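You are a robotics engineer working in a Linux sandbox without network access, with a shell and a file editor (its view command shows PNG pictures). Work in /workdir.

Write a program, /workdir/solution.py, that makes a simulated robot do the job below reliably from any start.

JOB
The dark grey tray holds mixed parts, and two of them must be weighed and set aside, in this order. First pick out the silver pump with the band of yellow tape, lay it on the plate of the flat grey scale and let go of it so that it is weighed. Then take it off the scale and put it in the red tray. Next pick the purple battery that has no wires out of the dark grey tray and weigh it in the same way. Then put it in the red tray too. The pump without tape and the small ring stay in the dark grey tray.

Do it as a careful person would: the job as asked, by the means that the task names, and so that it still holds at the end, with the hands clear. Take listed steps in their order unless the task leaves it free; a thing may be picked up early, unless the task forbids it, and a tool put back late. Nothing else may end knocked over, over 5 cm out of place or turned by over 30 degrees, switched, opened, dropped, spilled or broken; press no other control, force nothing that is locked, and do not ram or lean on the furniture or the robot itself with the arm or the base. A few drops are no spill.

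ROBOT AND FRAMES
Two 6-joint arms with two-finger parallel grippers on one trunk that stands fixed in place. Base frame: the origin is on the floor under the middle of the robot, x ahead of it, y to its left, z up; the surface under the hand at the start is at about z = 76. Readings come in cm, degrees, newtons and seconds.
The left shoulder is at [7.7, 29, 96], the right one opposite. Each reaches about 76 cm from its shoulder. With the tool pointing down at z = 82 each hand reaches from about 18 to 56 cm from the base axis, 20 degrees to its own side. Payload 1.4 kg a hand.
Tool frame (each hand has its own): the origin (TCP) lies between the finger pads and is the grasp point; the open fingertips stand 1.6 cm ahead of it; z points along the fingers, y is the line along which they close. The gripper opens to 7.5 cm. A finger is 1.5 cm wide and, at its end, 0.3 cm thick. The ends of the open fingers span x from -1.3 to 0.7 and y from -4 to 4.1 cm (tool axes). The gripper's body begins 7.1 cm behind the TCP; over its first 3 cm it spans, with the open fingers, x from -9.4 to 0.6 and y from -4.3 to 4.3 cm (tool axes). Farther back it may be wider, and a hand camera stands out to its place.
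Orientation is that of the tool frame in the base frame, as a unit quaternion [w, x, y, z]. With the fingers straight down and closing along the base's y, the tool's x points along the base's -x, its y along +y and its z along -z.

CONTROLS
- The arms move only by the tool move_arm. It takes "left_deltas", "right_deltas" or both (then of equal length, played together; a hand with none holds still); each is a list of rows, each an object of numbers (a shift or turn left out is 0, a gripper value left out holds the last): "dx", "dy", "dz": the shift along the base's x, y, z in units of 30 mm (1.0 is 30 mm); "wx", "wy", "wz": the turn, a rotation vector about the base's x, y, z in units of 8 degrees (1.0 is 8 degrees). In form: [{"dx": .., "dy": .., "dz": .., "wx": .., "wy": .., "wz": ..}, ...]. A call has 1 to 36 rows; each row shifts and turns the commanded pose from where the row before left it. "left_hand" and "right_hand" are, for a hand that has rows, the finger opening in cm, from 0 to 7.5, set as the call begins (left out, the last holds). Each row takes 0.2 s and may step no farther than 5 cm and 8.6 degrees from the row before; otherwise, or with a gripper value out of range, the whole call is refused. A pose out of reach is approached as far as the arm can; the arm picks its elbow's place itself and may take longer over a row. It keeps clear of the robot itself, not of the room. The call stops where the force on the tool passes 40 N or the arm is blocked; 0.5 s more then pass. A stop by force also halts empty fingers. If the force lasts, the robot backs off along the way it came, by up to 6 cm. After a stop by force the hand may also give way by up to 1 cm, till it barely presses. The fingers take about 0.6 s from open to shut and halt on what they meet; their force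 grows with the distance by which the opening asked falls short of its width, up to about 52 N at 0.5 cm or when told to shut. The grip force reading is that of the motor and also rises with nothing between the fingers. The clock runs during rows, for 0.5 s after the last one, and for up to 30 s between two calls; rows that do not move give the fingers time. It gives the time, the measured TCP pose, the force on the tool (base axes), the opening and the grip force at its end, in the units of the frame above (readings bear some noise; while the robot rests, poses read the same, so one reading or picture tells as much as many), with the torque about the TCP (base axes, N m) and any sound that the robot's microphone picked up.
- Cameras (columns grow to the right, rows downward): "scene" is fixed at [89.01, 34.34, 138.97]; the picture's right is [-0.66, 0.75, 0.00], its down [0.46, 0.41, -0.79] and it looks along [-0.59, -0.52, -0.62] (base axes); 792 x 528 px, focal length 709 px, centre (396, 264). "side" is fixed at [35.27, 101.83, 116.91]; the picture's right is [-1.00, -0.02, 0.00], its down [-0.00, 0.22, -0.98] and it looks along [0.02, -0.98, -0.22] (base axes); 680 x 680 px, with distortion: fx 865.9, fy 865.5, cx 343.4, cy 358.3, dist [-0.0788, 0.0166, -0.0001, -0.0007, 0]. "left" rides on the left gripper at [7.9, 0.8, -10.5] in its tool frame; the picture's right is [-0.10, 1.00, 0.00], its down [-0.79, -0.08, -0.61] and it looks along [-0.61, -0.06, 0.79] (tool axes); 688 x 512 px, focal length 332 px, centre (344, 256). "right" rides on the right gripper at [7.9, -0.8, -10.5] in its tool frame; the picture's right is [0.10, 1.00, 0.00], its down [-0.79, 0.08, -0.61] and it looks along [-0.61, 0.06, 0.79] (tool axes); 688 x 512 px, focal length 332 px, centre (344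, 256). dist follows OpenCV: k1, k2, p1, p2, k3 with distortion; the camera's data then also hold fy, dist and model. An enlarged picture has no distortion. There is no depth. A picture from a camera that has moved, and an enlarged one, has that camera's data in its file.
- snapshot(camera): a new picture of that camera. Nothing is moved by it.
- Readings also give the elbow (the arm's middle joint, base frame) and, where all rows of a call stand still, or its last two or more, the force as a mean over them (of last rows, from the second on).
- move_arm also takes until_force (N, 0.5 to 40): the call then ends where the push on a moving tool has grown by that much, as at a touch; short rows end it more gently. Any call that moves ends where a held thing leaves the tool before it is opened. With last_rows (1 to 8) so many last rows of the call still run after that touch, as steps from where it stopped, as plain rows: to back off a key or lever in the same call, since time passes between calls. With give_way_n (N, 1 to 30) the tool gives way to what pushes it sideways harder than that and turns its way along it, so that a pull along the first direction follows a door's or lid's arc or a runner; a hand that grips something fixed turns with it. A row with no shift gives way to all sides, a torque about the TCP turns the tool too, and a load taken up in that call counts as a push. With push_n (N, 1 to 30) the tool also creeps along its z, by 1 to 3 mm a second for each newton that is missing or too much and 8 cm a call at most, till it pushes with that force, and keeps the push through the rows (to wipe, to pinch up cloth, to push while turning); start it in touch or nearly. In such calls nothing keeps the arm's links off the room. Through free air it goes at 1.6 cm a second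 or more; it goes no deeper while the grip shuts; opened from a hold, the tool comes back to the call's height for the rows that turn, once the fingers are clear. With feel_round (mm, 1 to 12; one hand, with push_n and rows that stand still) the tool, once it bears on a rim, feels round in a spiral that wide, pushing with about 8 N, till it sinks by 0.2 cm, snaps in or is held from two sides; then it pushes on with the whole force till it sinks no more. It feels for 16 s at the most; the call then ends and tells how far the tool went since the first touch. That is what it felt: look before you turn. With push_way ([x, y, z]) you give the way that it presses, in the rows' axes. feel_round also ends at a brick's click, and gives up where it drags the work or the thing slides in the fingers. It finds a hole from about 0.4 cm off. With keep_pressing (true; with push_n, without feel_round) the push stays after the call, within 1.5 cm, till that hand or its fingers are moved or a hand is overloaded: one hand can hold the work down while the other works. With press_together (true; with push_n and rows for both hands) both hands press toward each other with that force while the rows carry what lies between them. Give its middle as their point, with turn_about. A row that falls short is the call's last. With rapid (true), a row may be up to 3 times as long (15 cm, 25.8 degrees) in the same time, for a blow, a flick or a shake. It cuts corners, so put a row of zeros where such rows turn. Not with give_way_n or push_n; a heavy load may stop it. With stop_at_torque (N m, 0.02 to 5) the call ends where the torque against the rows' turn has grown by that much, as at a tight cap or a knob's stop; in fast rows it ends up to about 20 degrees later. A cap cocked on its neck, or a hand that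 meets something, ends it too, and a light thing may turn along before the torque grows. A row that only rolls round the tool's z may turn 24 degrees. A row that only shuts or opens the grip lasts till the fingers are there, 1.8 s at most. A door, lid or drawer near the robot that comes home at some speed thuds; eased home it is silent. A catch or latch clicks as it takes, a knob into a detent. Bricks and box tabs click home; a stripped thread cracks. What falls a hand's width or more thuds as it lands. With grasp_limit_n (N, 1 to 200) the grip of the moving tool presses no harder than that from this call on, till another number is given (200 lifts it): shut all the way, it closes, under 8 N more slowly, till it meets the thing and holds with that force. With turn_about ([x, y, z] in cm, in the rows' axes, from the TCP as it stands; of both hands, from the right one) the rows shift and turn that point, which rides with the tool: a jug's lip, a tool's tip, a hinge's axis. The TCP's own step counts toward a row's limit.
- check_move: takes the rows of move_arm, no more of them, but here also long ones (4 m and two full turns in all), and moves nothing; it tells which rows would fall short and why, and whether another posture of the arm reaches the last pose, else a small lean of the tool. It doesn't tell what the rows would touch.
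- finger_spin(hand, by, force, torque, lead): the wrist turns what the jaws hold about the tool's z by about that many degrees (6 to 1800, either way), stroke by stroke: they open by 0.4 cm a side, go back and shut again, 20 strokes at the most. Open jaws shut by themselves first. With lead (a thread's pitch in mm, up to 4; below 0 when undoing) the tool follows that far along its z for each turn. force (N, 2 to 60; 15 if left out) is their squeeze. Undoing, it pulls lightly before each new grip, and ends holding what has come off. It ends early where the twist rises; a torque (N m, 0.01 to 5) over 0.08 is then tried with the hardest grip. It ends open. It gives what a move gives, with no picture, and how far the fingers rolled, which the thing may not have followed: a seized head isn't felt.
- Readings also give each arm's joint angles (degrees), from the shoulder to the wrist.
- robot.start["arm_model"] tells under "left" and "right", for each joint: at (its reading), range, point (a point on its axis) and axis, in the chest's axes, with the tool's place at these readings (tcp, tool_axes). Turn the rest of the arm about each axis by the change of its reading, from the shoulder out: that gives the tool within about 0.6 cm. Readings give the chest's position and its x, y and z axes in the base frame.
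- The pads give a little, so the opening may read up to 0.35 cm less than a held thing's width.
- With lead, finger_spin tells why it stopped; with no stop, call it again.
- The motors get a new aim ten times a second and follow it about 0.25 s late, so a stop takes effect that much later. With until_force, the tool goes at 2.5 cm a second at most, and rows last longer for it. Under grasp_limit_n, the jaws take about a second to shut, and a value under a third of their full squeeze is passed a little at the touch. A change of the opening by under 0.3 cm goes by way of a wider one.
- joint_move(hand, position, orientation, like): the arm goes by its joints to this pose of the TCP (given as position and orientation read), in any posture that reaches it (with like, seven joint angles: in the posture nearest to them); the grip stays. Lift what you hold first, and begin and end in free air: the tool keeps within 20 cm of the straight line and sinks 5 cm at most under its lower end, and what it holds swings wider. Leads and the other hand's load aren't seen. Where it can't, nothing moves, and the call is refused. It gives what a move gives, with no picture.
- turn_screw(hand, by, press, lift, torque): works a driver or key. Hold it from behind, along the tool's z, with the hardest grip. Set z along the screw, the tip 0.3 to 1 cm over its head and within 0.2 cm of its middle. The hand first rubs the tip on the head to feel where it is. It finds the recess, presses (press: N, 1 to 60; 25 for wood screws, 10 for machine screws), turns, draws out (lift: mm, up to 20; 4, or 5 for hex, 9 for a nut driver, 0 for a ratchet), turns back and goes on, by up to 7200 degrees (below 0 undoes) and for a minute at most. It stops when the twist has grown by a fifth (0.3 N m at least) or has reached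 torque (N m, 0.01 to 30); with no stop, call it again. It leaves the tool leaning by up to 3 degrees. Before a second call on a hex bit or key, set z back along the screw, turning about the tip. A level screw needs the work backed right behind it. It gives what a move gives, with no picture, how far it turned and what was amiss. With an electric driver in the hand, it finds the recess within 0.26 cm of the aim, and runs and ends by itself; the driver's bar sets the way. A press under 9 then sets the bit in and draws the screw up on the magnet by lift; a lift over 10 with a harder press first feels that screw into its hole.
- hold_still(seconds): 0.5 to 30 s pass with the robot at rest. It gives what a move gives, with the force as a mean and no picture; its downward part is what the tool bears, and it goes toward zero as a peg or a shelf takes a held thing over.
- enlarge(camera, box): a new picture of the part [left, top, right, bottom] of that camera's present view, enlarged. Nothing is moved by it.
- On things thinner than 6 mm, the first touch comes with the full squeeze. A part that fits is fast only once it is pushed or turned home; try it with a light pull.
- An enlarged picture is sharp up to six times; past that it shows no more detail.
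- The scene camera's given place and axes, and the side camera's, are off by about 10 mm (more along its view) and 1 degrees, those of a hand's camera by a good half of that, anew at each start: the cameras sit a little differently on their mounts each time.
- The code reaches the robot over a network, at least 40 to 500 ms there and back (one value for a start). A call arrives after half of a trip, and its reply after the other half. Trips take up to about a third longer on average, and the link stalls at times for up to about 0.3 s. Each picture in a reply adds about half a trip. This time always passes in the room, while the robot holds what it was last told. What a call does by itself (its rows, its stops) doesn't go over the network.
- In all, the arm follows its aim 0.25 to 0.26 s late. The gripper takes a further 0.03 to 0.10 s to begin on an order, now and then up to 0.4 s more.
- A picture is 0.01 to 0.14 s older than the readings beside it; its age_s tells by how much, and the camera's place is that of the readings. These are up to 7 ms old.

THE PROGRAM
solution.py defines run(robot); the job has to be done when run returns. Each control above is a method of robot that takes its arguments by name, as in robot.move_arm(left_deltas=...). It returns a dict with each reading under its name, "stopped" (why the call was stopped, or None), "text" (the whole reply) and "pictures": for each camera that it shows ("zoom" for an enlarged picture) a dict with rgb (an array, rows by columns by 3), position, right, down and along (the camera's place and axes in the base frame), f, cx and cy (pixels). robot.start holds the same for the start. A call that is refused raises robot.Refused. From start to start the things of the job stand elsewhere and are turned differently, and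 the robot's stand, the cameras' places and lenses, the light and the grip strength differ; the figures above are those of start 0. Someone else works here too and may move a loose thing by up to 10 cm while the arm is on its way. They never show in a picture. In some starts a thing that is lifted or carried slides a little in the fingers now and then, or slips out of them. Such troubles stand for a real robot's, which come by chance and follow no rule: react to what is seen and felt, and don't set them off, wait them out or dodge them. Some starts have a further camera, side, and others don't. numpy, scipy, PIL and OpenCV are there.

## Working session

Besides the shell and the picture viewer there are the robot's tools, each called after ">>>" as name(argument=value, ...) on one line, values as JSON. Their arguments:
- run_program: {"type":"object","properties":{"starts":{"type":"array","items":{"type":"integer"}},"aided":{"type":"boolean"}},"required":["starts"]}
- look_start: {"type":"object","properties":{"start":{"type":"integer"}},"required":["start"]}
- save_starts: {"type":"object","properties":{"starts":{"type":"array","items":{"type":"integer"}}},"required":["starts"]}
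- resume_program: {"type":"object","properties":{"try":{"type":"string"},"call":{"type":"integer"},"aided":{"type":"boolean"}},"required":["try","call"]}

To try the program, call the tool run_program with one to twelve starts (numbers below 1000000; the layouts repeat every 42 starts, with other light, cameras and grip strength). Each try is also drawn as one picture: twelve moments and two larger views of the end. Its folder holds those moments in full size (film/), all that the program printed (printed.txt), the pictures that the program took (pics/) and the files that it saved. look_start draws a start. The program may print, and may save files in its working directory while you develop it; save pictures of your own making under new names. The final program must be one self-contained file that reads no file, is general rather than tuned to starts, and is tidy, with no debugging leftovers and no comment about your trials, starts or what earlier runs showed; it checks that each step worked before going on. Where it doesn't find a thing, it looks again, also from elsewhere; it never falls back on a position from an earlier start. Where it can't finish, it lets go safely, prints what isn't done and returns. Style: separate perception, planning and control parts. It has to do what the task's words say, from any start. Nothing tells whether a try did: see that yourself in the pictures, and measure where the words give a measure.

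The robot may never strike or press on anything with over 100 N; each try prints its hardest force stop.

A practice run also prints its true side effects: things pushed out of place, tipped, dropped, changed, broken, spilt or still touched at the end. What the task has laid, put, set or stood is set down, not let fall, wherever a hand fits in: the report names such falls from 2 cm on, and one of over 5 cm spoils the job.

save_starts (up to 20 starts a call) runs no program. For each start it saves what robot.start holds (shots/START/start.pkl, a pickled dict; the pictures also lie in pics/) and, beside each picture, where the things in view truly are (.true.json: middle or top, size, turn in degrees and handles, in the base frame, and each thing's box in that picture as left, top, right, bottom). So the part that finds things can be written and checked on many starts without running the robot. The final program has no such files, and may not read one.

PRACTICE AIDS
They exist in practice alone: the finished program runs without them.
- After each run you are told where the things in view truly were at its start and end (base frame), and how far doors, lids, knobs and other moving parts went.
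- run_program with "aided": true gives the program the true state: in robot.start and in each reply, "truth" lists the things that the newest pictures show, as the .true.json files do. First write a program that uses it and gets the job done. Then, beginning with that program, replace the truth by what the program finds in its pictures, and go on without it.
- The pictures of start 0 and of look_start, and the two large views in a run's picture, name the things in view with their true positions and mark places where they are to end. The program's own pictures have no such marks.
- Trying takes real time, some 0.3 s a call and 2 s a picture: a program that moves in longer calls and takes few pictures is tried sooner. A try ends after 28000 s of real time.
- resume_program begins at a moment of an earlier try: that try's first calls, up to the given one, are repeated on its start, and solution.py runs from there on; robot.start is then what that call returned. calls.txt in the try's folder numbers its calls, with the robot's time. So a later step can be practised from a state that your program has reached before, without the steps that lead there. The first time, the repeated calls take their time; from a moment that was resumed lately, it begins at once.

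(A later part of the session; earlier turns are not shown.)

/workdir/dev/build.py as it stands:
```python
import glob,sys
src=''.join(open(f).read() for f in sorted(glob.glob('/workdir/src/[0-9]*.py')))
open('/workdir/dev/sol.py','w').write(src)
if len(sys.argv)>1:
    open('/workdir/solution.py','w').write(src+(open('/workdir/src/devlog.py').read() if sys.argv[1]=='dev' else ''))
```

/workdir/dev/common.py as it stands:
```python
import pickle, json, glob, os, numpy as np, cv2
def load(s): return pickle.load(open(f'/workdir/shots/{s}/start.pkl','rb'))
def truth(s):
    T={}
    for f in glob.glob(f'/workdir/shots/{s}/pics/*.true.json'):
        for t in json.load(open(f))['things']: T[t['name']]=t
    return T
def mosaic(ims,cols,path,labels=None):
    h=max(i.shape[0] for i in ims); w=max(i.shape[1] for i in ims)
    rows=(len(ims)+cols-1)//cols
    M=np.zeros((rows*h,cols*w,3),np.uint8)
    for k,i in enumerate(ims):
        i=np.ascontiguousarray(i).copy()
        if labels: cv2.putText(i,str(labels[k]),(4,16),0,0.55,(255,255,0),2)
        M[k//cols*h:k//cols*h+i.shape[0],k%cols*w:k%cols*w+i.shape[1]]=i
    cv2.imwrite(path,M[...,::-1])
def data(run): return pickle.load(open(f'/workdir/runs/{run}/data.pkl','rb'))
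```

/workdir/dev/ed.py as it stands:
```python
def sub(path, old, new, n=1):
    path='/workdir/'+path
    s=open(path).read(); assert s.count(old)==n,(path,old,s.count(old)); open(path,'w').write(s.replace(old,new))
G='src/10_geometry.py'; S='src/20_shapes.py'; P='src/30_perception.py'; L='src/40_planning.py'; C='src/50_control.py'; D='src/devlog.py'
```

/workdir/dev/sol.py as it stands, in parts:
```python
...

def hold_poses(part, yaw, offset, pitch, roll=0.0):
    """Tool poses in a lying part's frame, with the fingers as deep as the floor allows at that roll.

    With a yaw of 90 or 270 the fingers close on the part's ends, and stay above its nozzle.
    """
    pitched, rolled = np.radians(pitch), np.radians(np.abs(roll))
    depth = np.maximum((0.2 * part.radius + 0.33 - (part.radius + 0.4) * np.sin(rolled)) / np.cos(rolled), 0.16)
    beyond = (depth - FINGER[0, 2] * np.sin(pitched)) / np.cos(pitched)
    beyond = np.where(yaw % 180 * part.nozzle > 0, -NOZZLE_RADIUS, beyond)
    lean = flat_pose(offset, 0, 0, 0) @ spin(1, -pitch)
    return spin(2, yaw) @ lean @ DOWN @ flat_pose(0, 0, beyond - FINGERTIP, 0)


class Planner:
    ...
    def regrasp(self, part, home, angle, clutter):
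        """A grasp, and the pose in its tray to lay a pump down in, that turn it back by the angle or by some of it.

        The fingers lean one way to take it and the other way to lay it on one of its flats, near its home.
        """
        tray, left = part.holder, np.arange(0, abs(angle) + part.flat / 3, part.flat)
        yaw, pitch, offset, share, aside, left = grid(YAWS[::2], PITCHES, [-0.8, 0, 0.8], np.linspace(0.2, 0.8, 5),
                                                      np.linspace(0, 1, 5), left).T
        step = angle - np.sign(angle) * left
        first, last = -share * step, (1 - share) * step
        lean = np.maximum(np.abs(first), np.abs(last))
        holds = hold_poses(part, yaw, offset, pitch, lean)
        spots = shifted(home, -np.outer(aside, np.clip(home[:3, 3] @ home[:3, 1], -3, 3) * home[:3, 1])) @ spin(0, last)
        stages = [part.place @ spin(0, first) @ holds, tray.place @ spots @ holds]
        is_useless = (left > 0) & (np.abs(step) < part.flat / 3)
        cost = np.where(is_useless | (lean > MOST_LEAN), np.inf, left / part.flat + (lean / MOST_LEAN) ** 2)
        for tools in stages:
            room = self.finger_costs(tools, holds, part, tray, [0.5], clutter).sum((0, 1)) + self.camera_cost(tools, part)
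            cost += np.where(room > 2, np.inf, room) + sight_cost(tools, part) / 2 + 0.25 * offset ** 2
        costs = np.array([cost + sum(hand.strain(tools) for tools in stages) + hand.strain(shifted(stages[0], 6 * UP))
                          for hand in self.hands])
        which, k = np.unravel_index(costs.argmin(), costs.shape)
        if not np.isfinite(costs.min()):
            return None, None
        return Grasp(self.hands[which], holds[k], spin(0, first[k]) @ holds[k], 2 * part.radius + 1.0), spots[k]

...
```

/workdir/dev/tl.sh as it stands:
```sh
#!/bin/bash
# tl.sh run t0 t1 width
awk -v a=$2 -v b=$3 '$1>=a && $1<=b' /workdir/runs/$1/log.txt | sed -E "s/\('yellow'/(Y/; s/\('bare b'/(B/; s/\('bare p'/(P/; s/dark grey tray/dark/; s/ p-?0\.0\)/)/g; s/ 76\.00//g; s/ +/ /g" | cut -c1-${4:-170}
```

>>> run_program(starts=[88,106,84,87,93,94], aided=true)

```text
start 88: the program ran to its end; ended at 1086 s after 838 calls; force stops 0; side effects: none; picture: runs/029_start88/film.png
truly, at the start (base frame, cm): yellow-taped pump middle [45.0, 4.5, 77.5], turned -4.0 degrees; bench scale pan top [54.8, -10.0, 77.8], turned -90.0 degrees; reject tray middle [55.9, -29.8, 78.0], turned 141.0 degrees; bare battery cell middle [50.4, 6.9, 77.0], turned -89.0 degrees; bench scale tare button middle [44.4, -15.5, 77.9], slid to -0.0 (shut 0.0, open 0.2); bench scale middle [53.0, -10.0, 76.9], turned -90.0 degrees; tester vent valve middle [57.6, 41.3, 80.9], turned to 0.0 degrees (shut 0.0, open 90.0); pump tray middle [45.0, 7.0, 78.0], turned -90.0 degrees; tester run button middle [57.6, 46.7, 80.2], slid to -0.0 (shut 0.0, open 0.3); bare pump middle [44.4, 9.6, 77.5], turned 0.0 degrees; spare bottle collar middle [50.6, 11.1, 77.1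], turned -90.0 degrees; charger power switch middle [57.6, 20.0, 80.5], turned to 0.0 degrees (shut 0.0, open 90.0); charger contact slide middle [64.0, 28.6, 81.4], slid to 1.6 (shut 0.0, open 1.6); tester clamp slide middle [65.2, 56.4, 81.9], slid to 2.0 (shut 0.0, open 2.0)
truly, at the end (base frame, cm): yellow-taped pump middle [57.0, -30.4, 77.5], turned 51.0 degrees; bench scale pan top [54.8, -10.0, 77.8], turned -90.0 degrees; reject tray middle [55.9, -29.8, 78.0], turned 142.0 degrees; bare battery cell middle [56.0, -26.6, 77.0], turned -129.0 degrees; tester vent valve middle [57.6, 41.3, 80.9], turned to 0.0 degrees (shut 0.0, open 90.0); tester run button middle [57.6, 46.7, 80.2], slid to -0.0 (shut 0.0, open 0.3); bench scale tare button middle [44.4, -15.5, 77.9], slid to -0.0 (shut 0.0, open 0.2); charger power switch middle [57.6, 20.0, 80.5], turned to 0.0 degrees (shut 0.0, open 90.0); bare pump middle [44.7, 7.8, 77.5], turned 0.0 degrees; charger contact slide middle [64.0, 28.6, 81.4], slid to 1.6 (shut 0.0, open 1.6); spare bottle collar middle [50.5, 11.3, 77.1], turned -89.0 degrees; pump tray middle [45.1, 7.2, 78.0], turned -90.0 degrees
truly, parts that move: bench scale tare button slides from 0 (shut) to 2 (open) mm: -0 at the start, -0 to -0 on the way, -0 at the end; tester vent valve turns from 0 (shut) to 90 (open) degrees: 0 at the start, 0 to 0 on the way, 0 at the end; tester run button slides from 0 (shut) to 3 (open) mm: -0 at the start, -0 to -0 on the way, -0 at the end; charger power switch turns from 0 (shut) to 90 (open) degrees: 0 at the start, 0 to 0 on the way, 0 at the end; charger contact slide slides from 0 (shut) to 16 (open) mm: 16 at the start, 16 to 16 on the way, 16 at the end; tester clamp slide slides from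 0 (shut) to 20 (open) mm: 20 at the start, 20 to 20 on the way, 20 at the end; red stop button slides from 0 (shut) to 3 (open) mm: -0 at the start, -0 to -0 on the way, -0 at the end; green start button slides from 0 (shut) to 3 (open) mm: -0 at the start, -0 to -0 on the way, -0 at the end
Trying anew with the taped pump: test drop
Trying anew with the taped pump: stopped in row 8 (right hand): the held thing left the tool; the commanded pose is now the measured one
Trying anew with the bare battery: the fingers met something
Trying anew with the bare battery: test drop

start 106: the program ran to its end; ended at 366 s after 183 calls; force stops 0; side effects: pump was pushed out of place; yellow-taped pump was let fall 4 cm into its place; picture: runs/029_start106/film.png
truly, at the start (base frame, cm): yellow-taped pump middle [40.0, 9.5, 77.5], turned -4.0 degrees; bench scale pan top [49.8, -5.0, 77.8], turned -90.0 degrees; reject tray middle [39.2, -36.1, 78.0], turned -114.0 degrees; bare battery cell middle [45.4, 11.9, 77.0], turned -89.0 degrees; bench scale tare button middle [39.4, -10.5, 77.9], slid to -0.0 (shut 0.0, open 0.2); tester vent valve middle [52.6, 46.3, 80.9], turned to 0.0 degrees (shut 0.0, open 90.0); bench scale middle [48.0, -5.0, 76.9], turned -90.0 degrees; tester run button middle [52.6, 51.7, 80.2], slid to -0.0 (shut 0.0, open 0.3); charger power switch middle [52.6, 25.0, 80.5], turned to 0.0 degrees (shut 0.0, open 90.0); charger contact slide middle [59.0, 33.6, 81.4], slid to 1.6 (shut 0.0, open 1.6); laid-out set's intake weight middle [64.9, -15.8, 76.7], turned 90.0 degrees; bare pump middle [39.4, 14.6, 77.5], turned 0.0 degrees; spare bottle collar middle [45.6, 16.1, 77.1], turned -90.0 degrees; intake tube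 middle [65.7, -10.7, 76.8]; pump tray middle [40.0, 12.0, 78.0], turned -90.0 degrees; laid-out set's bottle collar middle [66.7, -5.9, 77.4], turned 143.0 degrees
truly, at the end (base frame, cm): yellow-taped pump middle [43.9, 4.8, 77.2], turned 1.0 degrees; bench scale pan top [49.8, -5.0, 77.8], turned -90.0 degrees; reject tray middle [39.2, -36.1, 78.0], turned -114.0 degrees; bare battery cell middle [45.4, 11.9, 77.0], turned -89.0 degrees; tester vent valve middle [52.6, 46.3, 80.9], turned to 0.0 degrees (shut 0.0, open 90.0); tester run button middle [52.6, 51.7, 80.2], slid to -0.0 (shut 0.0, open 0.3); charger power switch middle [52.6, 25.0, 80.5], turned to 0.0 degrees (shut 0.0, open 90.0); charger contact slide middle [59.0, 33.6, 81.4], slid to 1.6 (shut 0.0, open 1.6); bare pump middle [39.4, 12.4, 77.5], turned 0.0 degrees; spare bottle collar middle [45.5, 16.1, 77.1], turned -90.0 degrees; pump tray middle [40.0, 12.1, 78.0], turned -90.0 degrees; bench scale tare button middle [39.4, -10.5, 77.9], slid to -0.0 (shut 0.0, open 0.2)
truly, parts that move: bench scale tare button slides from 0 (shut) to 2 (open) mm: -0 at the start, -0 to -0 on the way, -0 at the end; tester vent valve turns from 0 (shut) to 90 (open) degrees: 0 at the start, 0 to 0 on the way, 0 at the end; tester run button slides from 0 (shut) to 3 (open) mm: -0 at the start, -0 to -0 on the way, -0 at the end; charger power switch turns from 0 (shut) to 90 (open) degrees: 0 at the start, 0 to 0 on the way, 0 at the end; charger contact slide slides from 0 (shut) to 16 (open) mm: 16 at the start, 16 to 16 on the way, 16 at the end; tester clamp slide slides from 0 (shut) to 20 (open) mm: 20 at the start, 20 to 20 on the way, 20 at the end
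Trying anew with the taped pump: test drop
Trying anew with the taped pump: it is not where it was
Trying anew with the taped pump: the fingers met something
Trying anew with the taped pump: it is not where it was
Trying anew with the taped pump: the fingers met something
Trying anew with the taped pump: it is not where it was
Trying anew with the taped pump: it is not where it was
Trying anew with the taped pump: it is not where it was
Trying anew with the taped pump: it is not where it was
Trying anew with the taped pump: it is not where it was
Stopping: the taped pump could not be brought to the scale
Not done: bringing the taped pump to the scale.
Not done: bringing the taped pump to the red tray.
Not done: bringing the bare battery to the scale.
Not done: bringing the bare battery to the red tray.

start 84: the program ran to its end; ended at 882 s after 657 calls; force stops 0; side effects: none; picture: runs/029_start84/film.png
truly, at the start (base frame, cm): yellow-taped pump middle [45.0, 9.5, 77.5], turned -4.0 degrees; bench scale pan top [54.8, -5.0, 77.8], turned -90.0 degrees; reject tray middle [53.4, -25.7, 78.0], turned 158.0 degrees; bare battery cell middle [50.4, 11.9, 77.0], turned -89.0 degrees; bench scale tare button middle [44.4, -10.5, 77.9], slid to -0.0 (shut 0.0, open 0.2); bench scale middle [53.0, -5.0, 76.9], turned -90.0 degrees; pump tray middle [45.0, 12.0, 78.0], turned -90.0 degrees; tester vent valve middle [57.6, 46.3, 80.9], turned to 0.0 degrees (shut 0.0, open 90.0); bare pump middle [44.4, 14.6, 77.5], turned 0.0 degrees; tester run button middle [57.6, 51.7, 80.2], slid to -0.0 (shut 0.0, open 0.3); spare bottle collar middle [50.6, 16.1, 77.1], turned -90.0 degrees; charger power switch middle [57.6, 25.0, 80.5], turned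 to 0.0 degrees (shut 0.0, open 90.0); charger contact slide middle [64.0, 33.6, 81.4], slid to 1.6 (shut 0.0, open 1.6)
truly, at the end (base frame, cm): yellow-taped pump middle [52.5, -25.6, 77.5], turned -109.0 degrees; bench scale pan top [54.8, -5.0, 77.8], turned -90.0 degrees; reject tray middle [53.4, -25.7, 78.0], turned 158.0 degrees; bare battery cell middle [56.3, -24.8, 77.0], turned 68.0 degrees; bare pump middle [44.6, 12.7, 77.5], turned 0.0 degrees; charger power switch middle [57.6, 25.0, 80.5], turned to 0.0 degrees (shut 0.0, open 90.0); pump tray middle [45.0, 12.0, 78.0], turned -90.0 degrees; spare bottle collar middle [50.6, 16.1, 77.1], turned -90.0 degrees; bench scale tare button middle [44.4, -10.5, 77.9], slid to -0.0 (shut 0.0, open 0.2); charger contact slide middle [64.0, 33.6, 81.4], slid to 1.6 (shut 0.0, open 1.6)
truly, parts that move: bench scale tare button slides from 0 (shut) to 2 (open) mm: -0 at the start, -0 to -0 on the way, -0 at the end; tester vent valve turns from 0 (shut) to 90 (open) degrees: 0 at the start, 0 to 0 on the way, 0 at the end; tester run button slides from 0 (shut) to 3 (open) mm: -0 at the start, -0 to -0 on the way, -0 at the end; charger power switch turns from 0 (shut) to 90 (open) degrees: 0 at the start, 0 to 0 on the way, 0 at the end; charger contact slide slides from 0 (shut) to 16 (open) mm: 16 at the start, 16 to 16 on the way, 16 at the end; red stop button slides from 0 (shut) to 3 (open) mm: -0 at the start, -0 to -0 on the way, -0 at the end; green start button slides from 0 (shut) to 3 (open) mm: -0 at the start, -0 to -0 on the way, -0 at the end; counter zero button slides from 0 (shut) to 3 (open) mm: -0 at the start, -0 to -0 on the way, -0 at the end
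Trying anew with the taped pump: test drop
Trying anew with the bare battery: test drop
Trying anew with the bare battery: it is not where it was
Trying anew with the bare battery: it is not where it was

start 87: the program ran to its end; ended at 1632 s after 1060 calls; force stops 0; side effects: none; picture: runs/029_start87/film.png
truly, at the start (base frame, cm): yellow-taped pump middle [50.0, 9.5, 77.5], turned -4.0 degrees; bench scale pan top [59.8, -5.0, 77.8], turned -90.0 degrees; reject tray middle [49.5, -29.4, 78.0], turned 154.0 degrees; bare battery cell middle [55.4, 11.9, 77.0], turned -89.0 degrees; bare pump middle [49.4, 14.6, 77.5], turned 0.0 degrees; pump tray middle [50.0, 12.0, 78.0], turned -90.0 degrees; bench scale tare button middle [49.4, -10.5, 77.9], slid to -0.0 (shut 0.0, open 0.2); spare bottle collar middle [55.6, 16.1, 77.1], turned -90.0 degrees; charger power switch middle [62.6, 25.0, 80.5], turned to 0.0 degrees (shut 0.0, open 90.0); bench scale middle [58.0, -5.0, 76.9], turned -90.0 degrees
truly, at the end (base frame, cm): yellow-taped pump middle [49.2, -28.6, 77.5], turned 63.0 degrees; bench scale pan top [59.8, -5.0, 77.8], turned -90.0 degrees; reject tray middle [49.5, -29.4, 78.0], turned 154.0 degrees; bare battery cell middle [50.5, -33.0, 77.0], turned 64.0 degrees; bare pump middle [49.9, 12.5, 77.5], turned 0.0 degrees; pump tray middle [50.1, 12.0, 78.0], turned -90.0 degrees; bench scale tare button middle [49.4, -10.5, 77.9], slid to -0.0 (shut 0.0, open 0.2); charger power switch middle [62.6, 25.0, 80.5], turned to 0.0 degrees (shut 0.0, open 90.0); spare bottle collar middle [55.6, 16.1, 77.1], turned -90.0 degrees
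truly, parts that move: bench scale tare button slides from 0 (shut) to 2 (open) mm: -0 at the start, -0 to -0 on the way, -0 at the end; charger power switch turns from 0 (shut) to 90 (open) degrees: 0 at the start, 0 to 0 on the way, 0 at the end; tester vent valve turns from 0 (shut) to 90 (open) degrees: 0 at the start, 0 to 0 on the way, 0 at the end; tester run button slides from 0 (shut) to 3 (open) mm: -0 at the start, -0 to -0 on the way, -0 at the end; charger contact slide slides from 0 (shut) to 16 (open) mm: 16 at the start, 16 to 16 on the way, 16 at the end; green start button slides from 0 (shut) to 3 (open) mm: -0 at the start, -0 to -0 on the way, -0 at the end; red stop button slides from 0 (shut) to 3 (open) mm: -0 at the start, -0 to -0 on the way, -0 at the end; line mains switch turns from 0 (shut) to 90 (open) degrees: 90 at the start, 90 to 90 on the way, 90 at the end
Trying anew with the taped pump: test drop
Trying anew with the taped pump: it is not where it was
Trying anew with the taped pump: stopped in row 10 (right hand): the held thing left the tool; the commanded pose is now the measured one
Trying anew with the bare battery: test drop
Trying anew with the bare pump: stopped in row 3 (left hand): the held thing left the tool; the commanded pose is now the measured one

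start 93: the program ran to its end; ended at 542 s after 384 calls; force stops 0; side effects: none; picture: runs/029_start93/film.png
truly, at the start (base frame, cm): yellow-taped pump middle [45.0, 14.5, 77.5], turned -4.0 degrees; bench scale pan top [54.8, 0.0, 77.8], turned -90.0 degrees; reject tray middle [48.7, -21.3, 78.0], turned 141.0 degrees; bare battery cell middle [50.4, 16.9, 77.0], turned -89.0 degrees; bench scale tare button middle [44.4, -5.5, 77.9], slid to -0.0 (shut 0.0, open 0.2); bench scale middle [53.0, 0.0, 76.9], turned -90.0 degrees; tester vent valve middle [57.6, 51.3, 80.9], turned to 0.0 degrees (shut 0.0, open 90.0); tester run button middle [57.6, 56.7, 80.2], slid to -0.0 (shut 0.0, open 0.3); bare pump middle [44.4, 19.6, 77.5], turned 0.0 degrees; charger power switch middle [57.6, 30.0, 80.5], turned to 0.0 degrees (shut 0.0, open 90.0); pump tray middle [45.0, 17.0, 78.0], turned -90.0 degrees; spare bottle collar middle [50.6, 21.1, 77.1], turned -90.0 degrees; charger contact slide middle [64.0, 38.6, 81.4], slid to 1.6 (shut 0.0, open 1.6)
truly, at the end (base frame, cm): yellow-taped pump middle [48.0, -20.0, 77.5], turned 51.0 degrees; bench scale pan top [54.8, 0.0, 77.8], turned -90.0 degrees; reject tray middle [48.7, -21.3, 78.0], turned 141.0 degrees; bare battery cell middle [49.3, -24.5, 77.0], turned -128.0 degrees; bare pump middle [44.4, 19.6, 77.5], turned 0.0 degrees; pump tray middle [45.0, 17.0, 78.0], turned -90.0 degrees; charger power switch middle [57.6, 30.0, 80.5], turned to 0.0 degrees (shut 0.0, open 90.0); spare bottle collar middle [50.6, 21.1, 77.1], turned -90.0 degrees; charger contact slide middle [64.0, 38.6, 81.4], slid to 1.6 (shut 0.0, open 1.6); bench scale tare button middle [44.4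, -5.5, 77.9], slid to -0.0 (shut 0.0, open 0.2)
truly, parts that move: bench scale tare button slides from 0 (shut) to 2 (open) mm: -0 at the start, -0 to -0 on the way, -0 at the end; tester vent valve turns from 0 (shut) to 90 (open) degrees: 0 at the start, 0 to 0 on the way, 0 at the end; tester run button slides from 0 (shut) to 3 (open) mm: -0 at the start, -0 to -0 on the way, -0 at the end; charger power switch turns from 0 (shut) to 90 (open) degrees: 0 at the start, 0 to 0 on the way, 0 at the end; charger contact slide slides from 0 (shut) to 16 (open) mm: 16 at the start, 16 to 16 on the way, 16 at the end
Trying anew with the taped pump: test drop
Trying anew with the bare battery: test drop

start 94: the program ran to its end; ended at 703 s after 394 calls; force stops 0; side effects: none; picture: runs/029_start94/film.png
truly, at the start (base frame, cm): yellow-taped pump middle [45.0, 4.5, 77.5], turned -4.0 degrees; bench scale pan top [54.8, -10.0, 77.8], turned -90.0 degrees; reject tray middle [37.7, -35.3, 78.0], turned -121.0 degrees; bare battery cell middle [50.4, 6.9, 77.0], turned -89.0 degrees; bench scale tare button middle [44.4, -15.5, 77.9], slid to -0.0 (shut 0.0, open 0.2); bench scale middle [53.0, -10.0, 76.9], turned -90.0 degrees; tester vent valve middle [57.6, 41.3, 80.9], turned to 0.0 degrees (shut 0.0, open 90.0); tester run button middle [57.6, 46.7, 80.2], slid to -0.0 (shut 0.0, open 0.3); pump tray middle [45.0, 7.0, 78.0], turned -90.0 degrees; bare pump middle [44.4, 9.6, 77.5], turned 0.0 degrees; charger power switch middle [57.6, 20.0, 80.5], turned to 0.0 degrees (shut 0.0, open 90.0); charger contact slide middle [64.0, 28.6, 81.4], slid to 1.6 (shut 0.0, open 1.6); spare bottle collar middle [50.6, 11.1,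 77.1], turned -90.0 degrees; laid-out set's intake weight middle [69.9, -20.8, 76.7], turned 90.0 degrees; intake tube middle [70.7, -15.7, 76.8]
truly, at the end (base frame, cm): yellow-taped pump middle [39.0, -33.7, 77.5], turned -16.0 degrees; bench scale pan top [54.8, -10.0, 77.8], turned -90.0 degrees; reject tray middle [37.7, -35.3, 78.0], turned -121.0 degrees; bare battery cell middle [38.3, -38.7, 77.0], turned 148.0 degrees; tester vent valve middle [57.6, 41.3, 80.9], turned to 0.0 degrees (shut 0.0, open 90.0); tester run button middle [57.6, 46.7, 80.2], slid to -0.0 (shut 0.0, open 0.3); bench scale tare button middle [44.4, -15.5, 77.9], slid to -0.0 (shut 0.0, open 0.2); bare pump middle [44.4, 9.6, 77.5], turned 0.0 degrees; charger power switch middle [57.6, 20.0, 80.5], turned to 0.0 degrees (shut 0.0, open 90.0); charger contact slide middle [64.0, 28.6, 81.4], slid to 1.6 (shut 0.0, open 1.6); spare bottle collar middle [50.6, 11.1, 77.1], turned -90.0 degrees; pump tray middle [45.0, 7.0, 78.0], turned -90.0 degrees
truly, parts that move: bench scale tare button slides from 0 (shut) to 2 (open) mm: -0 at the start, -0 to -0 on the way, -0 at the end; tester vent valve turns from 0 (shut) to 90 (open) degrees: 0 at the start, 0 to 0 on the way, 0 at the end; tester run button slides from 0 (shut) to 3 (open) mm: -0 at the start, -0 to -0 on the way, -0 at the end; charger power switch turns from 0 (shut) to 90 (open) degrees: 0 at the start, 0 to 0 on the way, 0 at the end; charger contact slide slides from 0 (shut) to 16 (open) mm: 16 at the start, 16 to 16 on the way, 16 at the end; tester clamp slide slides from 0 (shut) to 20 (open) mm: 20 at the start, 20 to 20 on the way, 20 at the end
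Trying anew with the taped pump: test drop
Trying anew with the bare battery: test drop
Trying anew with the bare battery: it is not where it was
```

```bash
cd /workdir/dev; ./tl.sh 029_start106 100 366 175 | grep -E "PLAN grasp|SETBACK|track_part|detect_part|DROP" | head -50; grep -E "ROLL" ../runs/029_start{88,84,87}/log.txt | cut -c9-70 | awk '{printf "%s %s %s/%s | ",$1,$2,$4,$6}'
```

```text
 101.3 DROP ('taped pump', 'scale', 'source', 2.5, -7.1, 0) 0.06934739736242189
 115.2 SETBACK test drop
 121.6 detect_part pic20 taped pump 65/98/43 60/95/16 54/98/40 ('bench', '(42.81 3.48 1.20 y-1.3)', 'TRUE (43.01 4.92 1.20 y-1.0)') 0.5s
 121.6 PLAN grasp taped pump -> scale ('left', '[0.08 0.99 1.92 yaw-90.0 roll0.0 pitch25.0]', 'open 6.77', array([ 31.31, 41.89, 91.32, 33.64, 68.55, -57.43])) 2.9s
 129.7 track_part pic21 False 0/0/0 (42.78 3.68 1.20 y-1.1) TRUE (43.01 4.92 1.20 y-1.0)
 129.7 SETBACK it is not where it was
 134.3 detect_part pic22 taped pump 62/98/49 67/90/18 70/98/17 0.7s
 139.6 detect_part pic23 taped pump 62/100/81 72/80/40 62/100/81 ('bench', '(42.86 4.84 1.20 y2.0)', 'TRUE (43.01 4.92 1.20 y-1.0)') 0.7s
 139.6 PLAN grasp taped pump -> scale ('right', '[-0.00 -0.95 1.83 yaw90.0 roll0.0 pitch30.0]', 'open 7.58', array([ 38.4 , 49.25, 79.37, 32.47, 66.26, -49.6 ])) 2.2s
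 152.6 track_part pic24 True 81/100/70 (42.79 5.26 1.20 y-0.2) TRUE (43.01 4.92 1.20 y-1.0)
 156.0 track_part pic25 True 75/96/69 (42.72 5.32 1.20 y0.1) TRUE (43.01 4.92 1.20 y-1.0)
 159.1 track_part pic26 True 73/95/71 (42.74 5.38 1.20 y0.1) TRUE (43.01 4.92 1.20 y-1.0)
 162.5 track_part pic27 True 73/100/64 (42.76 5.37 1.20 y0.4 p0.1) TRUE (43.01 4.92 1.20 y-1.0)
 165.7 track_part pic28 True 76/100/64 (42.77 5.34 1.20 y0.5 p0.1) TRUE (43.01 4.92 1.20 y-1.0)
 178.8 track_part pic29 True 84/100/59 (42.76 5.34 1.21 y0.5 p0.1) TRUE (43.01 4.92 1.20 y-1.0)
 195.6 SETBACK the fingers met something
 209.4 detect_part pic30 taped pump 62/98/35 60/94/14 75/98/14 0.5s
 214.2 detect_part pic31 taped pump 69/100/58 62/87/28 68/100/59 ('bench', '(42.72 4.83 1.20 y3.2)', 'TRUE (42.81 4.88 1.20 y1.0)') 0.6s
 214.2 PLAN grasp taped pump -> scale ('left', '[0.00 0.18 2.09 yaw-90.0 roll0.0 pitch5.0]', 'open 7.58', array([ 37.13, 50.44, 74.69, 51.65, 86.18, -49.58])) 1.9s
 222.0 track_part pic32 False 96/98/23 (42.32 4.75 1.20 y2.7) TRUE (42.81 4.88 1.20 y1.0)
 222.0 SETBACK it is not where it was
 227.0 detect_part pic33 taped pump 44/98/37 40/91/15 70/97/17 0.7s
 231.9 detect_part pic34 taped pump 63/100/70 80/79/40 63/100/70 ('bench', '(42.69 4.86 1.20 y2.9)', 'TRUE (42.81 4.88 1.20 y1.0)') 0.7s
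 231.9 PLAN grasp taped pump -> scale ('right', '[-0.00 -0.85 1.84 yaw90.0 roll0.0 pitch30.0]', 'open 7.58', array([ 38.58, 49.34, 79.15, 32.91, 66.03, -50.32])) 2.1s
 244.8 track_part pic35 True 81/100/70 (42.65 5.23 1.20 y1.6) TRUE (42.81 4.88 1.20 y1.0)
 248.5 track_part pic36 True 82/96/68 (42.55 5.32 1.20 y1.7) TRUE (42.81 4.88 1.20 y1.0)
 251.6 track_part pic37 True 75/98/67 (42.55 5.32 1.20 y1.7 p0.1) TRUE (42.81 4.88 1.20 y1.0)
 254.9 track_part pic38 True 74/100/63 (42.54 5.31 1.20 y1.8 p0.1) TRUE (42.81 4.88 1.20 y1.0)
 267.9 track_part pic39 True 84/100/59 (42.51 5.31 1.20 y1.7 p0.1) TRUE (42.81 4.88 1.20 y1.0)
 280.9 SETBACK the fingers met something
 294.8 detect_part pic40 taped pump 64/98/38 65/96/14 75/98/14 0.7s
 300.1 detect_part pic41 taped pump 72/99/77 89/77/40 73/99/77 ('bench', '(42.48 4.73 1.20 y3.5)', 'TRUE (42.61 4.78 1.20 y1.0)') 0.7s
 300.1 PLAN grasp taped pump -> scale ('left', '[0.00 0.28 2.11 yaw-90.0 roll0.0 pitch5.0]', 'open 7.58', array([ 37.3 , 49.96, 75.53, 51.25, 86.21, -49.12])) 2.4s
 308.9 track_part pic42 False 96/98/21 (42.09 4.60 1.20 y3.0) TRUE (42.61 4.78 1.20 y1.0)
 308.9 SETBACK it is not where it was
 313.8 detect_part pic43 taped pump 64/98/41 43/96/18 67/99/39 ('bench', '(42.44 3.63 1.20 y-3.8)', 'TRUE (42.61 4.78 1.20 y1.0)') 0.8s
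 313.8 PLAN grasp taped pump -> scale ('left', '[0.00 0.89 1.90 yaw-90.0 roll0.0 pitch25.0]', 'open 7.58', array([ 31.46, 41.61, 91.8 , 34.38, 68.02, -59.97])) 3.2s
 322.8 track_part pic44 False 0/0/0 (42.35 3.66 1.20 y-4.0) TRUE (42.61 4.78 1.20 y1.0)
 322.8 SETBACK it is not where it was
 327.5 detect_part pic45 taped pump 67/99/50 59/93/19 72/99/50 ('bench', '(42.31 3.69 1.20 y-0.2)', 'TRUE (42.61 4.78 1.20 y1.0)') 0.7s
 327.5 PLAN grasp taped pump -> scale ('left', '[0.17 1.09 1.92 yaw-90.0 roll0.0 pitch25.0]', 'open 7.25', array([ 31.3 , 40.71, 93.47, 32.27, 68.8 , -56.32])) 2.1s
 335.3 track_part pic46 False 0/0/0 (42.33 3.86 1.20 y0.1) TRUE (42.61 4.78 1.20 y1.0)
 335.3 SETBACK it is not where it was
 340.0 detect_part pic47 taped pump 64/99/53 35/92/12 75/99/48 ('bench', '(42.33 3.77 1.20 y1.8)', 'TRUE (42.61 4.78 1.20 y1.0)') 0.6s
 340.0 PLAN grasp taped pump -> scale ('left', '[0.00 1.08 1.94 yaw-90.0 roll0.0 pitch25.0]', 'open 7.58', array([ 31.42, 39.98, 94.79, 30.88, 69.31, -54.09])) 2.0s
 347.7 track_part pic48 False 0/0/0 (42.31 3.92 1.20 y2.0) TRUE (42.61 4.78 1.20 y1.0)
 347.7 SETBACK it is not where it was
 352.4 detect_part pic49 taped pump 68/99/49 60/93/17 72/99/53 ('bench', '(42.38 3.76 1.20 y3.6)', 'TRUE (42.61 4.78 1.20 y1.0)') 0.5s
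 352.4 PLAN grasp taped pump -> scale ('left', '[0.00 1.08 1.94 yaw-90.0 roll0.0 pitch25.0]', 'open 6.62', array([ 31.49, 39.74, 95.28, 29.99, 69.77, -52.26])) 1.9s
 359.5 track_part pic50 False 0/0/0 (42.41 3.88 1.20 y3.8) TRUE (42.61 4.78 1.20 y1.0)
029_start88/log.txt: 47.9 3.0/0 | 029_start88/log.txt: 654.3 120.0/120 | 029_start88/log.txt: 721.4 90.0/90 | 029_start88/log.txt: 789.8 90.0/90 | 029_start88/log.txt: 867.5 90.0/90 | 029_start88/log.txt: 938.4 60.0/60 | 029_start88/log.txt:1006.2 ROLL TRUE/ | 029_start88/log.txt:1081.1 ROLL TRUE/ | 029_start84/log.txt: 52.5 3.0/0 | 029_start84/log.txt: 588.4 105.0/107 | 029_start84/log.txt: 660.2 60.0/60 | 029_start84/log.txt: 727.3 60.0/60 | 029_start84/log.txt: 796.2 30.0/30 | 029_start84/log.txt: 877.3 3.0/0 | 029_start87/log.txt: 56.3 3.0/0 | 029_start87/log.txt: 751.6 120.0/120 | 029_start87/log.txt: 836.9 84.0/85 | 029_start87/log.txt: 929.7 60.0/60 | 029_start87/log.txt:1016.6 ROLL TRUE/ | 029_start87/log.txt:1107.9 ROLL TRUE/ | 029_start87/log.txt:1196.3 ROLL TRUE/ | 029_start87/log.txt:1288.7 ROLL TRUE/ | 029_start87/log.txt:1370.5 ROLL TRUE/ | 029_start87/log.txt:1452.7 ROLL TRUE/ | 029_start87/log.txt:1538.8 ROLL TRUE/ | 029_start87/log.txt:1625.3 ROLL TRUE/ | 
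```

```bash
cd /workdir/dev; grep -E "ROLL" ../runs/029_start87/log.txt | awk '{printf "%s/%s ", $3,$5}'; echo; ./tl.sh 029_start87 1016.7 1107 400 | grep -E "WATCH|PLAN|touch_down|lift_off|^[0-9. ]+#.* l [56] |held" | sed -E 's/\(Y.*\(P/(P/; s/ F \[.*//' | cut -c1-190;  ./tl.sh 029_start87 1016 1017 200 | grep PLAN
```

```text
3.0/0 120.0/120 84.0/85 60.0/60 60.0/60 90.0/90 117.0/117 90.0/90 99.0/100 60.0/60 30.0/30 0.0/0 
1059.8 #670 l 5 [47.94 11.36 79.17 yaw1.2 roll13.2 pitch15.2] lag [ 0.26 -0.1 0.18 0.01 -0.09 0.15] w2.28 g31
1059.8 WATCH None (P, [49.4, 12.0, 77.5], 0.0, 59)
1059.8 > lift_off
1067.7 WATCH None (P, [49.7, 11.8, 78.2], 0.0, 58)
1075.2 held_part pic164 84/91/100 85/91/100 (-0.44 0.02 -0.11 y-0.9 p-1.4)
1075.2 > touch_down [48.22 12.77 79.06 yaw1.6 roll-13.5 pitch16.1]
1082.5 WATCH 0.07244586715863477 (P, [49.5, 12.5, 77.5], 0.0, 32)
1085.6 #690 l 5 [48.08 12.62 79.24 yaw1.3 roll-14.0 pitch15.5] lag [ 0.58 -0.2 0.89 -0.56 -0.58 -0.4 ] w2.89 g0
1085.6 WATCH None (P, [49.5, 12.2, 77.5], 0.0, 43)
1088.5 #692 l 5 [48.10 12.67 79.24 yaw1.3 roll-14.0 pitch15.5] lag [ 0.6 -0.15 0.89 -0.56 -0.58 -0.4 ] w4.49 g0
1088.5 WATCH None (P, [49.5, 11.4, 77.5], 0.0, 81)
1091.5 #694 l 6 [47.71 13.39 80.08 yaw1.6 roll-13.3 pitch14.5] lag [-0.16 -0.04 -1.1 0.46 1.59 -0.19] w4.49 g0
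1094.2 WATCH None (P, [49.4, 11.5, 77.5], -7.0, 90)
1094.2 WATCH None (P, [49.4, 11.5, 77.5], -7.0, 90)
1097.2 #698 l 5 [47.99 12.51 88.91 yaw-21.8 roll-0.3 pitch10.2] lag [ 0.26 0.12 0.13 -0.39 -0.04 0.49] w7.50 g0
1102.5 #700 l 6 [46.14 10.44 88.03 yaw15.9 roll0.5 pitch8.9] lag [ 0.39 0.19 -0.76 0.17 1.2 -0.2 ] w7.50 g0
1016.6 PLAN regrasp -57.0 ('left', '[-0.40 -0.35 1.46 yaw-0.0 roll13.5 pitch15.0]', '[-2.43 1.02 2.95 yaw-0.8 roll-13.5 pitch14.9]', '(-2.04 0.66 1.50 y-0.8 p-0.1)') 0.7s
```

```bash
cd /workdir/dev; for r in 029_start87 029_start88 029_start84; do echo $r; awk '/PLAN regrasp/{f=1} f' ../runs/$r/log.txt | grep -E "WATCH|PLAN regrasp" | sed -E "s/.*PLAN regrasp (\S+) \('(.).*roll(\S+) pitch(\S+)\]', '.*roll(\S+) pitch.*/\nplan \1 \2 \3 \5 p\4:/; s/.*WATCH.*\('bare p', \[\S+, (\S+), \S+\], \S+, (\S+)\)/\1|\2/" | tr '\n' ' ' | sed 's/plan/\nplan/g'; echo; done
```

```text
029_start87
 
plan -117.0 l 13.5 -13.5 p10.0: 12.4|120 12.4|120 12.5|92 12.7|85 12.7|85 12.7|85 12.7|85  
plan -81.0 l 10.5 -10.5 p15.0: 12.8|87 12.6|87 13.2|67 13.3|60 13.3|60 13.3|60 13.3|60  
plan -57.0 l 13.5 -13.5 p15.0: 13.5|61 13.5|60 12.5|34 12.5|34 11.6|76 12.0|60 12.0|60  
plan -57.0 l 13.5 -13.5 p15.0: 12.0|59 11.8|58 12.5|32 12.2|43 11.4|81 11.5|90 11.5|90  
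plan -87.0 l 13.5 -13.5 p15.0: 11.5|90 11.4|90 12.5|63 12.3|75 11.5|110 11.4|117 11.4|117  
plan -114.0 l 12.0 -12.0 p15.0: 11.5|120 11.3|119 12.6|96 12.9|91 12.9|90 12.9|90 12.9|90  
plan -87.0 l 13.5 -13.5 p15.0: 12.9|90 12.9|90 12.7|100 12.7|100  
plan -96.0 l 18.0 -18.0 p15.0: 13.0|93 12.8|92 11.9|57 11.8|60 11.8|60 11.8|60 11.8|60  
plan -57.0 l 13.5 -13.5 p15.0: 12.0|59 11.9|59 12.6|32 12.6|30 12.6|30 12.6|30 12.6|30  
plan -27.0 l 13.5 -13.5 p15.0: 12.8|28 12.6|27 12.5|1 12.5|0 12.5|0 12.5|0 12.5|0 12.5|0 
029_start88
 
plan -117.0 l 13.5 -13.5 p15.0: 7.3|119 7.1|119 8.0|92 8.0|90 8.0|90 8.0|90 8.0|90  
plan -87.0 l 13.5 -13.5 p15.0: 8.0|90 7.9|90 7.8|63 7.8|65 7.5|76 7.2|90 7.2|90  
plan -87.0 l 13.5 -13.5 p15.0: 7.2|90 7.1|90 7.8|64 7.6|89 7.6|90 7.6|90 7.6|90  
plan -87.0 l 13.5 -13.5 p15.0: 7.6|90 7.4|89 7.8|62 7.9|60 7.9|60 7.9|60 7.9|60  
plan -57.0 l 13.5 -13.5 p15.0: 8.0|60 7.8|59 8.0|33 8.1|30 8.1|30 8.1|30 8.1|30  
plan -27.0 l 13.5 -13.5 p15.0: 8.3|27 8.0|26 7.8|0 7.8|0 7.8|0 7.8|0 7.8|0 7.8|0 
029_start84
 
plan -102.0 l 21.0 -21.0 p15.0: 12.3|106 12.1|106 11.9|64 12.0|60 12.0|60 12.0|60 12.0|60  
plan -57.0 l 13.5 -13.5 p10.0: 12.1|59 11.9|59 12.6|32 12.2|60 12.2|60 12.2|60 12.2|60  
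plan -57.0 l 13.5 -13.5 p10.0: 12.3|61 12.1|60 12.6|34 12.7|30 12.7|30 12.7|30 12.7|30  
plan -27.0 l 13.5 -13.5 p10.0: 12.6|29 12.6|29 12.7|3 12.7|0 12.7|0 12.7|0 12.7|0 12.7|0 
```

```bash
cd /workdir/dev; cat > rel.py <<'E'
import re,sys
for r in sys.argv[1:]:
    L=open(f'/workdir/runs/{r}/log.txt').read().split('\n'); on=False
    for i,l in enumerate(L):
        if 'PLAN regrasp' in l: on=True
        if on and '> touch_down' in l:
            j=next(k for k in range(i,len(L)) if 'WATCH' in L[k] or 'SETBACK' in L[k])
            if 'SETBACK' in L[j]: continue
            out=[]
            for k in range(j-3,j+7):
                m=re.search(r'\[(\S+) (\S+) (\S+) yaw\S+ roll(\S+) .*lag \[(.*?)\] w(\S+)',L[k])
                if m: out.append('y%s z%s r%s lag%s w%s'%(m[2][-4:],m[3][-4:],m[4],','.join(m[5].split()[1:3]),m[6][:3]))
                m=re.search(r"'bare p', \[\S+, (\S+), \S+\], \S+, (\S+)\)",L[k])
                if m: out.append('<%s>'%m[2])
            print(' | '.join(out[:9]))
E
python3 rel.py 029_start87 029_start88 029_start84
```

```text
y2.77 z8.87 r-13.7 lag-0.14,0.92 w2.3 | y2.74 z8.86 r-13.8 lag-0.17,1.21 w2.3 | y2.68 z8.89 r-13.9 lag-0.23,0.68 w2.3 | <92> | y2.72 z8.52 r-13.8 lag-0.19,0.31 w2.8 | <85> | y2.68 z8.54 r-13.7 lag-0.23,0.33 w4.0 | <85> | y3.30 z9.35 r-13.4 lag-0.12,-1.1 w4.0
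y3.37 z8.92 r-10.6 lag-0.13,1. w2.3 | y3.33 z8.90 r-10.6 lag-0.17,1.28 w2.3 | y3.36 z8.94 r-10.6 lag-0.14,0.76 w2.3 | <67> | y3.33 z8.98 r-10.7 lag-0.17,0.8 w2.8 | <60> | y3.30 z8.98 r-10.7 lag-0.2,0.8 w3.9 | <60> | y3.85 z0.01 r-10.1 lag-0.02,-1.08 w3.9
y2.67 z8.78 r-13.4 lag-0.19,1.08 w2.3 | y2.58 z8.77 r-13.6 lag-0.28,1.37 w2.3 | y2.63 z8.81 r-13.7 lag-0.23,0.85 w2.3 | <34> | y2.62 z8.86 r-13.8 lag-0.24,0.9 w2.8 | <34> | y2.60 z8.86 r-13.8 lag-0.26,0.9 w4.1 | <76> | y3.32 z9.77 r-13.1 lag-0.08,-1.13 w4.1
y2.71 z9.14 r-13.9 lag-0.11,1.04 w2.2 | y2.66 z9.13 r-13.9 lag-0.16,1.33 w2.2 | y2.68 z9.17 r-14.0 lag-0.14,0.82 w2.2 | <32> | y2.62 z9.24 r-14.0 lag-0.2,0.89 w2.8 | <43> | y2.67 z9.24 r-14.0 lag-0.15,0.89 w4.4 | <81> | y3.39 z0.08 r-13.3 lag-0.04,-1.1 w4.4
y2.75 z9.02 r-13.6 lag-0.1,0.91 w2.3 | y2.73 z9.00 r-13.6 lag-0.12,1.19 w2.3 | y2.72 z9.03 r-13.7 lag-0.13,0.66 w2.3 | <63> | y2.68 z9.10 r-13.7 lag-0.17,0.73 w2.9 | <75> | y2.68 z9.10 r-13.7 lag-0.17,0.73 w4.4 | <110> | y3.31 z0.16 r-13.5 lag0.01,-0.97 w4.4
y2.79 z9.01 r-12.1 lag-0.03,0.89 w2.3 | y2.79 z8.99 r-12.1 lag-0.03,1.17 w2.3 | y2.79 z9.03 r-12.1 lag-0.03,0.65 w2.3 | <96> | y2.74 z9.07 r-12.1 lag-0.08,0.69 w2.9 | <91> | y2.75 z9.07 r-12.1 lag-0.07,0.69 w4.4 | <90> | y3.31 z0.26 r-12.1 lag0.,-0.96 w4.4
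y1.99 z8.83 r-18.4 lag0.,0.74 w2.3 | y1.97 z8.81 r-18.4 lag-0.02,1.02 w2.3 | y2.01 z8.84 r-18.4 lag0.02,0.46 w2.3 | <57> | y2.00 z8.83 r-18.4 lag0.01,0.45 w2.8 | <60> | y2.00 z8.82 r-18.4 lag0.01,0.44 w4.2 | <60> | y2.70 z0.55 r-18.2 lag0.01,-0.91 w4.2
y2.70 z8.85 r-13.7 lag-0.15,0.86 w2.3 | y2.71 z8.82 r-13.8 lag-0.14,1.13 w2.3 | y2.71 z8.87 r-13.8 lag-0.14,0.56 w2.3 | <32> | y2.73 z8.82 r-13.8 lag-0.12,0.51 w2.8 | <30> | y2.69 z8.82 r-13.8 lag-0.16,0.51 w4.2 | <30> | y3.14 z0.38 r-13.7 lag-0.06,-1.02 w4.2
y2.68 z9.03 r-13.8 lag-0.22,0.58 w2.3 | y2.68 z9.01 r-13.8 lag-0.22,0.86 w2.3 | y2.63 z9.04 r-13.8 lag-0.27,0.41 w2.3 | <1> | y2.66 z9.03 r-13.8 lag-0.24,0.4 w2.8 | <0> | y2.67 z8.90 r-13.9 lag-0.23,0.27 w4.3 | <0> | y3.11 z0.61 r-13.7 lag-0.18,-0.97 w4.3
y7.88 z8.45 r-13.3 lag-0.26,0.34 w2.4 | y7.85 z8.44 r-13.4 lag-0.29,0.63 w2.4 | y7.80 z8.50 r-13.4 lag-0.34,0.12 w2.4 | <92> | y7.86 z8.51 r-13.4 lag-0.28,0.13 w2.8 | <90> | y7.86 z8.51 r-13.4 lag-0.28,0.13 w4.0 | <90> | y8.25 z0.13 r-13.2 lag-0.19,-1.24 w4.0
y7.93 z8.85 r-13.2 lag-0.37,0.24 w2.3 | y7.86 z8.84 r-13.3 lag-0.44,0.53 w2.3 | y7.85 z8.88 r-13.4 lag-0.45,-0.01 w2.3 | <63> | y7.86 z8.79 r-13.5 lag-0.44,-0.1 w2.8 | <65> | y7.88 z8.79 r-13.5 lag-0.42,-0.1 w4.0 | <76> | y8.35 z0.35 r-13.2 lag-0.27,-1.36 w4.0
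y7.82 z8.92 r-13.5 lag-0.24,0.26 w2.3 | y7.75 z8.90 r-13.6 lag-0.31,0.54 w2.3 | y7.72 z8.93 r-13.6 lag-0.34,0.01 w2.3 | <64> | y7.70 z8.92 r-13.7 lag-0.36,0. w2.8 | <89> | y7.70 z8.91 r-13.7 lag-0.36,-0.01 w4.3 | <90> | y8.13 z0.47 r-13.4 lag-0.27,-1.18 w4.3
y7.93 z8.65 r-13.5 lag-0.39,0.23 w2.3 | y7.87 z8.62 r-13.7 lag-0.45,0.5 w2.3 | y7.87 z8.66 r-13.7 lag-0.45,-0.01 w2.3 | <62> | y7.85 z8.67 r-13.9 lag-0.47,0. w2.8 | <60> | y7.80 z8.67 r-14.1 lag-0.52,0. w4.0 | <60> | y8.32 z0.35 r-13.7 lag-0.36,-1.11 w4.0
y8.12 z8.85 r-13.2 lag-0.2,-0. w2.3 | y8.09 z8.83 r-13.3 lag-0.23,0.28 w2.3 | y8.06 z8.86 r-13.3 lag-0.26,-0.22 w2.3 | <33> | y8.01 z8.91 r-13.4 lag-0.31,-0.17 w2.8 | <30> | y8.04 z8.90 r-13.4 lag-0.28,-0.18 w4.0 | <30> | y8.36 z0.80 r-13.3 lag-0.25,-1.24 w4.0
y7.71 z8.72 r-13.5 lag-0.04,0.12 w2.3 | y7.70 z8.71 r-13.5 lag-0.05,0.41 w2.3 | y7.69 z8.73 r-13.7 lag-0.06,0.02 w2.3 | <0> | y7.61 z8.76 r-13.7 lag-0.14,0.05 w2.8 | <0> | y7.62 z8.75 r-13.7 lag-0.13,0.04 w4.3 | <0> | y7.99 z0.48 r-13.5 lag-0.08,-1.09 w4.3
y2.46 z8.90 r-21.3 lag-0.06,0.7 w2.3 | y2.41 z8.86 r-21.5 lag-0.11,0.96 w2.3 | y2.37 z8.91 r-21.6 lag-0.15,0.38 w2.3 | <64> | y2.40 z8.89 r-21.5 lag-0.12,0.36 w2.9 | <60> | y2.39 z8.88 r-21.5 lag-0.13,0.35 w3.9 | <60> | y3.28 z0.68 r-21.4 lag0.12,-0.76 w3.9
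y2.73 z9.31 r-13.7 lag0.18,-0.34 w2.3 | y2.62 z9.25 r-13.9 lag0.07,-0.1 w2.3 | y2.68 z9.27 r-13.8 lag0.13,-0.66 w2.3 | <32> | y2.69 z9.34 r-13.8 lag0.14,-0.59 w2.8 | <60> | y2.68 z9.44 r-13.8 lag0.13,-0.49 w4.6 | <60> | y3.14 z1.23 r-13.8 lag-0.,-0.81 w4.6
y2.75 z8.88 r-13.5 lag-0.,0.68 w2.3 | y2.72 z8.85 r-13.6 lag-0.03,0.95 w2.3 | y2.73 z8.88 r-13.6 lag-0.02,0.53 w2.3 | <34> | y2.71 z8.87 r-13.6 lag-0.04,0.52 w2.8 | <30> | y2.66 z8.81 r-13.8 lag-0.09,0.46 w4.3 | <30> | y3.17 z0.54 r-13.6 lag-0.03,-0.79 w4.3
y2.74 z8.67 r-13.5 lag0.09,0.62 w2.3 | y2.72 z8.65 r-13.5 lag0.07,0.9 w2.3 | y2.70 z8.69 r-13.5 lag0.05,0.41 w2.3 | <3> | y2.71 z8.68 r-13.5 lag0.06,0.4 w2.8 | <0> | y2.70 z8.68 r-13.5 lag0.05,0.4 w4.2 | <0> | y3.15 z0.49 r-13.5 lag0.02,-0.77 w4.2
```

```bash
cd /workdir/dev; python3 - <<'E'
from ed import *
sub(L,'''def hold_poses(part, yaw, offset, pitch, roll=0.0):''','''def hold_poses(part, yaw, offset, pitch, roll=0.0, deeper=0.0):''')
sub(L,'''    depth = np.maximum((0.2 * part.radius + 0.33 - (part.radius + 0.4) * np.sin(rolled)) / np.cos(rolled), 0.16)
''','''    upright_depth = 0.2 * part.radius + 0.33 + deeper
    depth = np.maximum((upright_depth - (part.radius + 0.4) * np.sin(rolled)) / np.cos(rolled), 0.16)
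''')
sub(L,"holds = hold_poses(part, yaw, offset, pitch, lean)","holds = hold_poses(part, yaw, offset, pitch, lean, deeper=0.3)")
E
python3 build.py; ./tl.sh 029_start106 165 196 150 | grep -v "> " | head -40 | sed -E 's/yaw//; s/lag//' | awk 'NR%2==1'; python3 rp.py 029_start106 20 23 28 29 21 32 cols=3 Z=2 crop=520
```

```text
 165.7 #85 r 2 [42.72 4.38 81.42 90.2 roll0.1 pitch29.6]  [ 0.06 -0.07 0.41 -0.25 -0.25 -0.47] w7.49 g0 F [-8. -5. 1.]
 165.7 track_part pic28 True 76/100/64 (42.77 5.34 1.20 y0.5 p0.1) TRUE (43.01 4.92 1.20 y-1.0)
 169.9 #88 r 1 [42.89 4.52 80.52 90.3 roll-0.3 pitch30.1]  [ 0.21 0.07 0.61 0.26 -0.6 -0.4 ] w7.49 g0 F [1. 0. 2.]
 172.4 #90 r 1 [42.80 4.50 80.04 90.3 roll-0.2 pitch30.1]  [ 0.2 0.05 0.63 0.26 -0.45 -0.36] w7.49 g0 F [-0. -1. 2.]
 175.0 #92 r 1 [42.82 4.52 80.03 90.4 roll-0.3 pitch30.2]  [ 0.24 0.07 0.76 0.34 -0.57 -0.23] w7.49 g0 F [ 0. -1. 1.]
 177.6 #94 r 1 [42.78 4.55 79.89 90.4 roll-0.3 pitch30.2]  [ 0.22 0.1 0.76 0.34 -0.57 -0.23] w7.49 g0 F [0. 0. 2.]
 178.8 track pic29 dark True 87/56/65 (39.90 12.11 y0.2) TRUE (40.00 12.00 y0.0) err [ 0. 0. -0.18 -0.54 -0.64 0. ] 0.5s
 181.6 #97 r 1 [42.84 4.56 79.66 90.4 roll-0.4 pitch30.1]  [ 0.29 0.11 0.87 0.34 -0.72 -0.27] w7.49 g0 F [-0. -1. 1.]
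 184.1 #99 r 1 [42.99 4.71 79.53 90.5 roll-0.8 pitch30.6]  [ 0.51 0.26 1.13 0.78 -1.15 -0.22] w7.49 g0 F [0. 0. 3.]
 186.7 #101 r 1 [43.10 4.87 79.34 90.5 roll-1.5 pitch31.0]  [ 0.8 0.42 1.22 1.2 -1.76 -0.14] w7.49 g0 F [2. 0. 3.]
 189.2 #103 r 1 [43.18 4.98 79.19 90.5 roll-2.0 pitch31.4]  [ 1.14 0.53 1.21 1.61 -2.33 -0.21] w7.49 g0 F [5. 2. 4.]
 191.7 #105 r 1 [43.14 4.99 79.17 90.4 roll-2.4 pitch31.7]  [ 1.39 0.55 1.33 1.95 -2.66 -0.22] w7.49 g0 F [5. 2. 2.]
 194.3 #107 r 1 [43.12 5.00 79.15 90.5 roll-2.7 pitch31.9]  [ 1.63 0.56 1.45 2.15 -3.02 -0.15] w7.49 g0 F [5. 1. 3.]
 195.6 SETBACK the fingers met something
```

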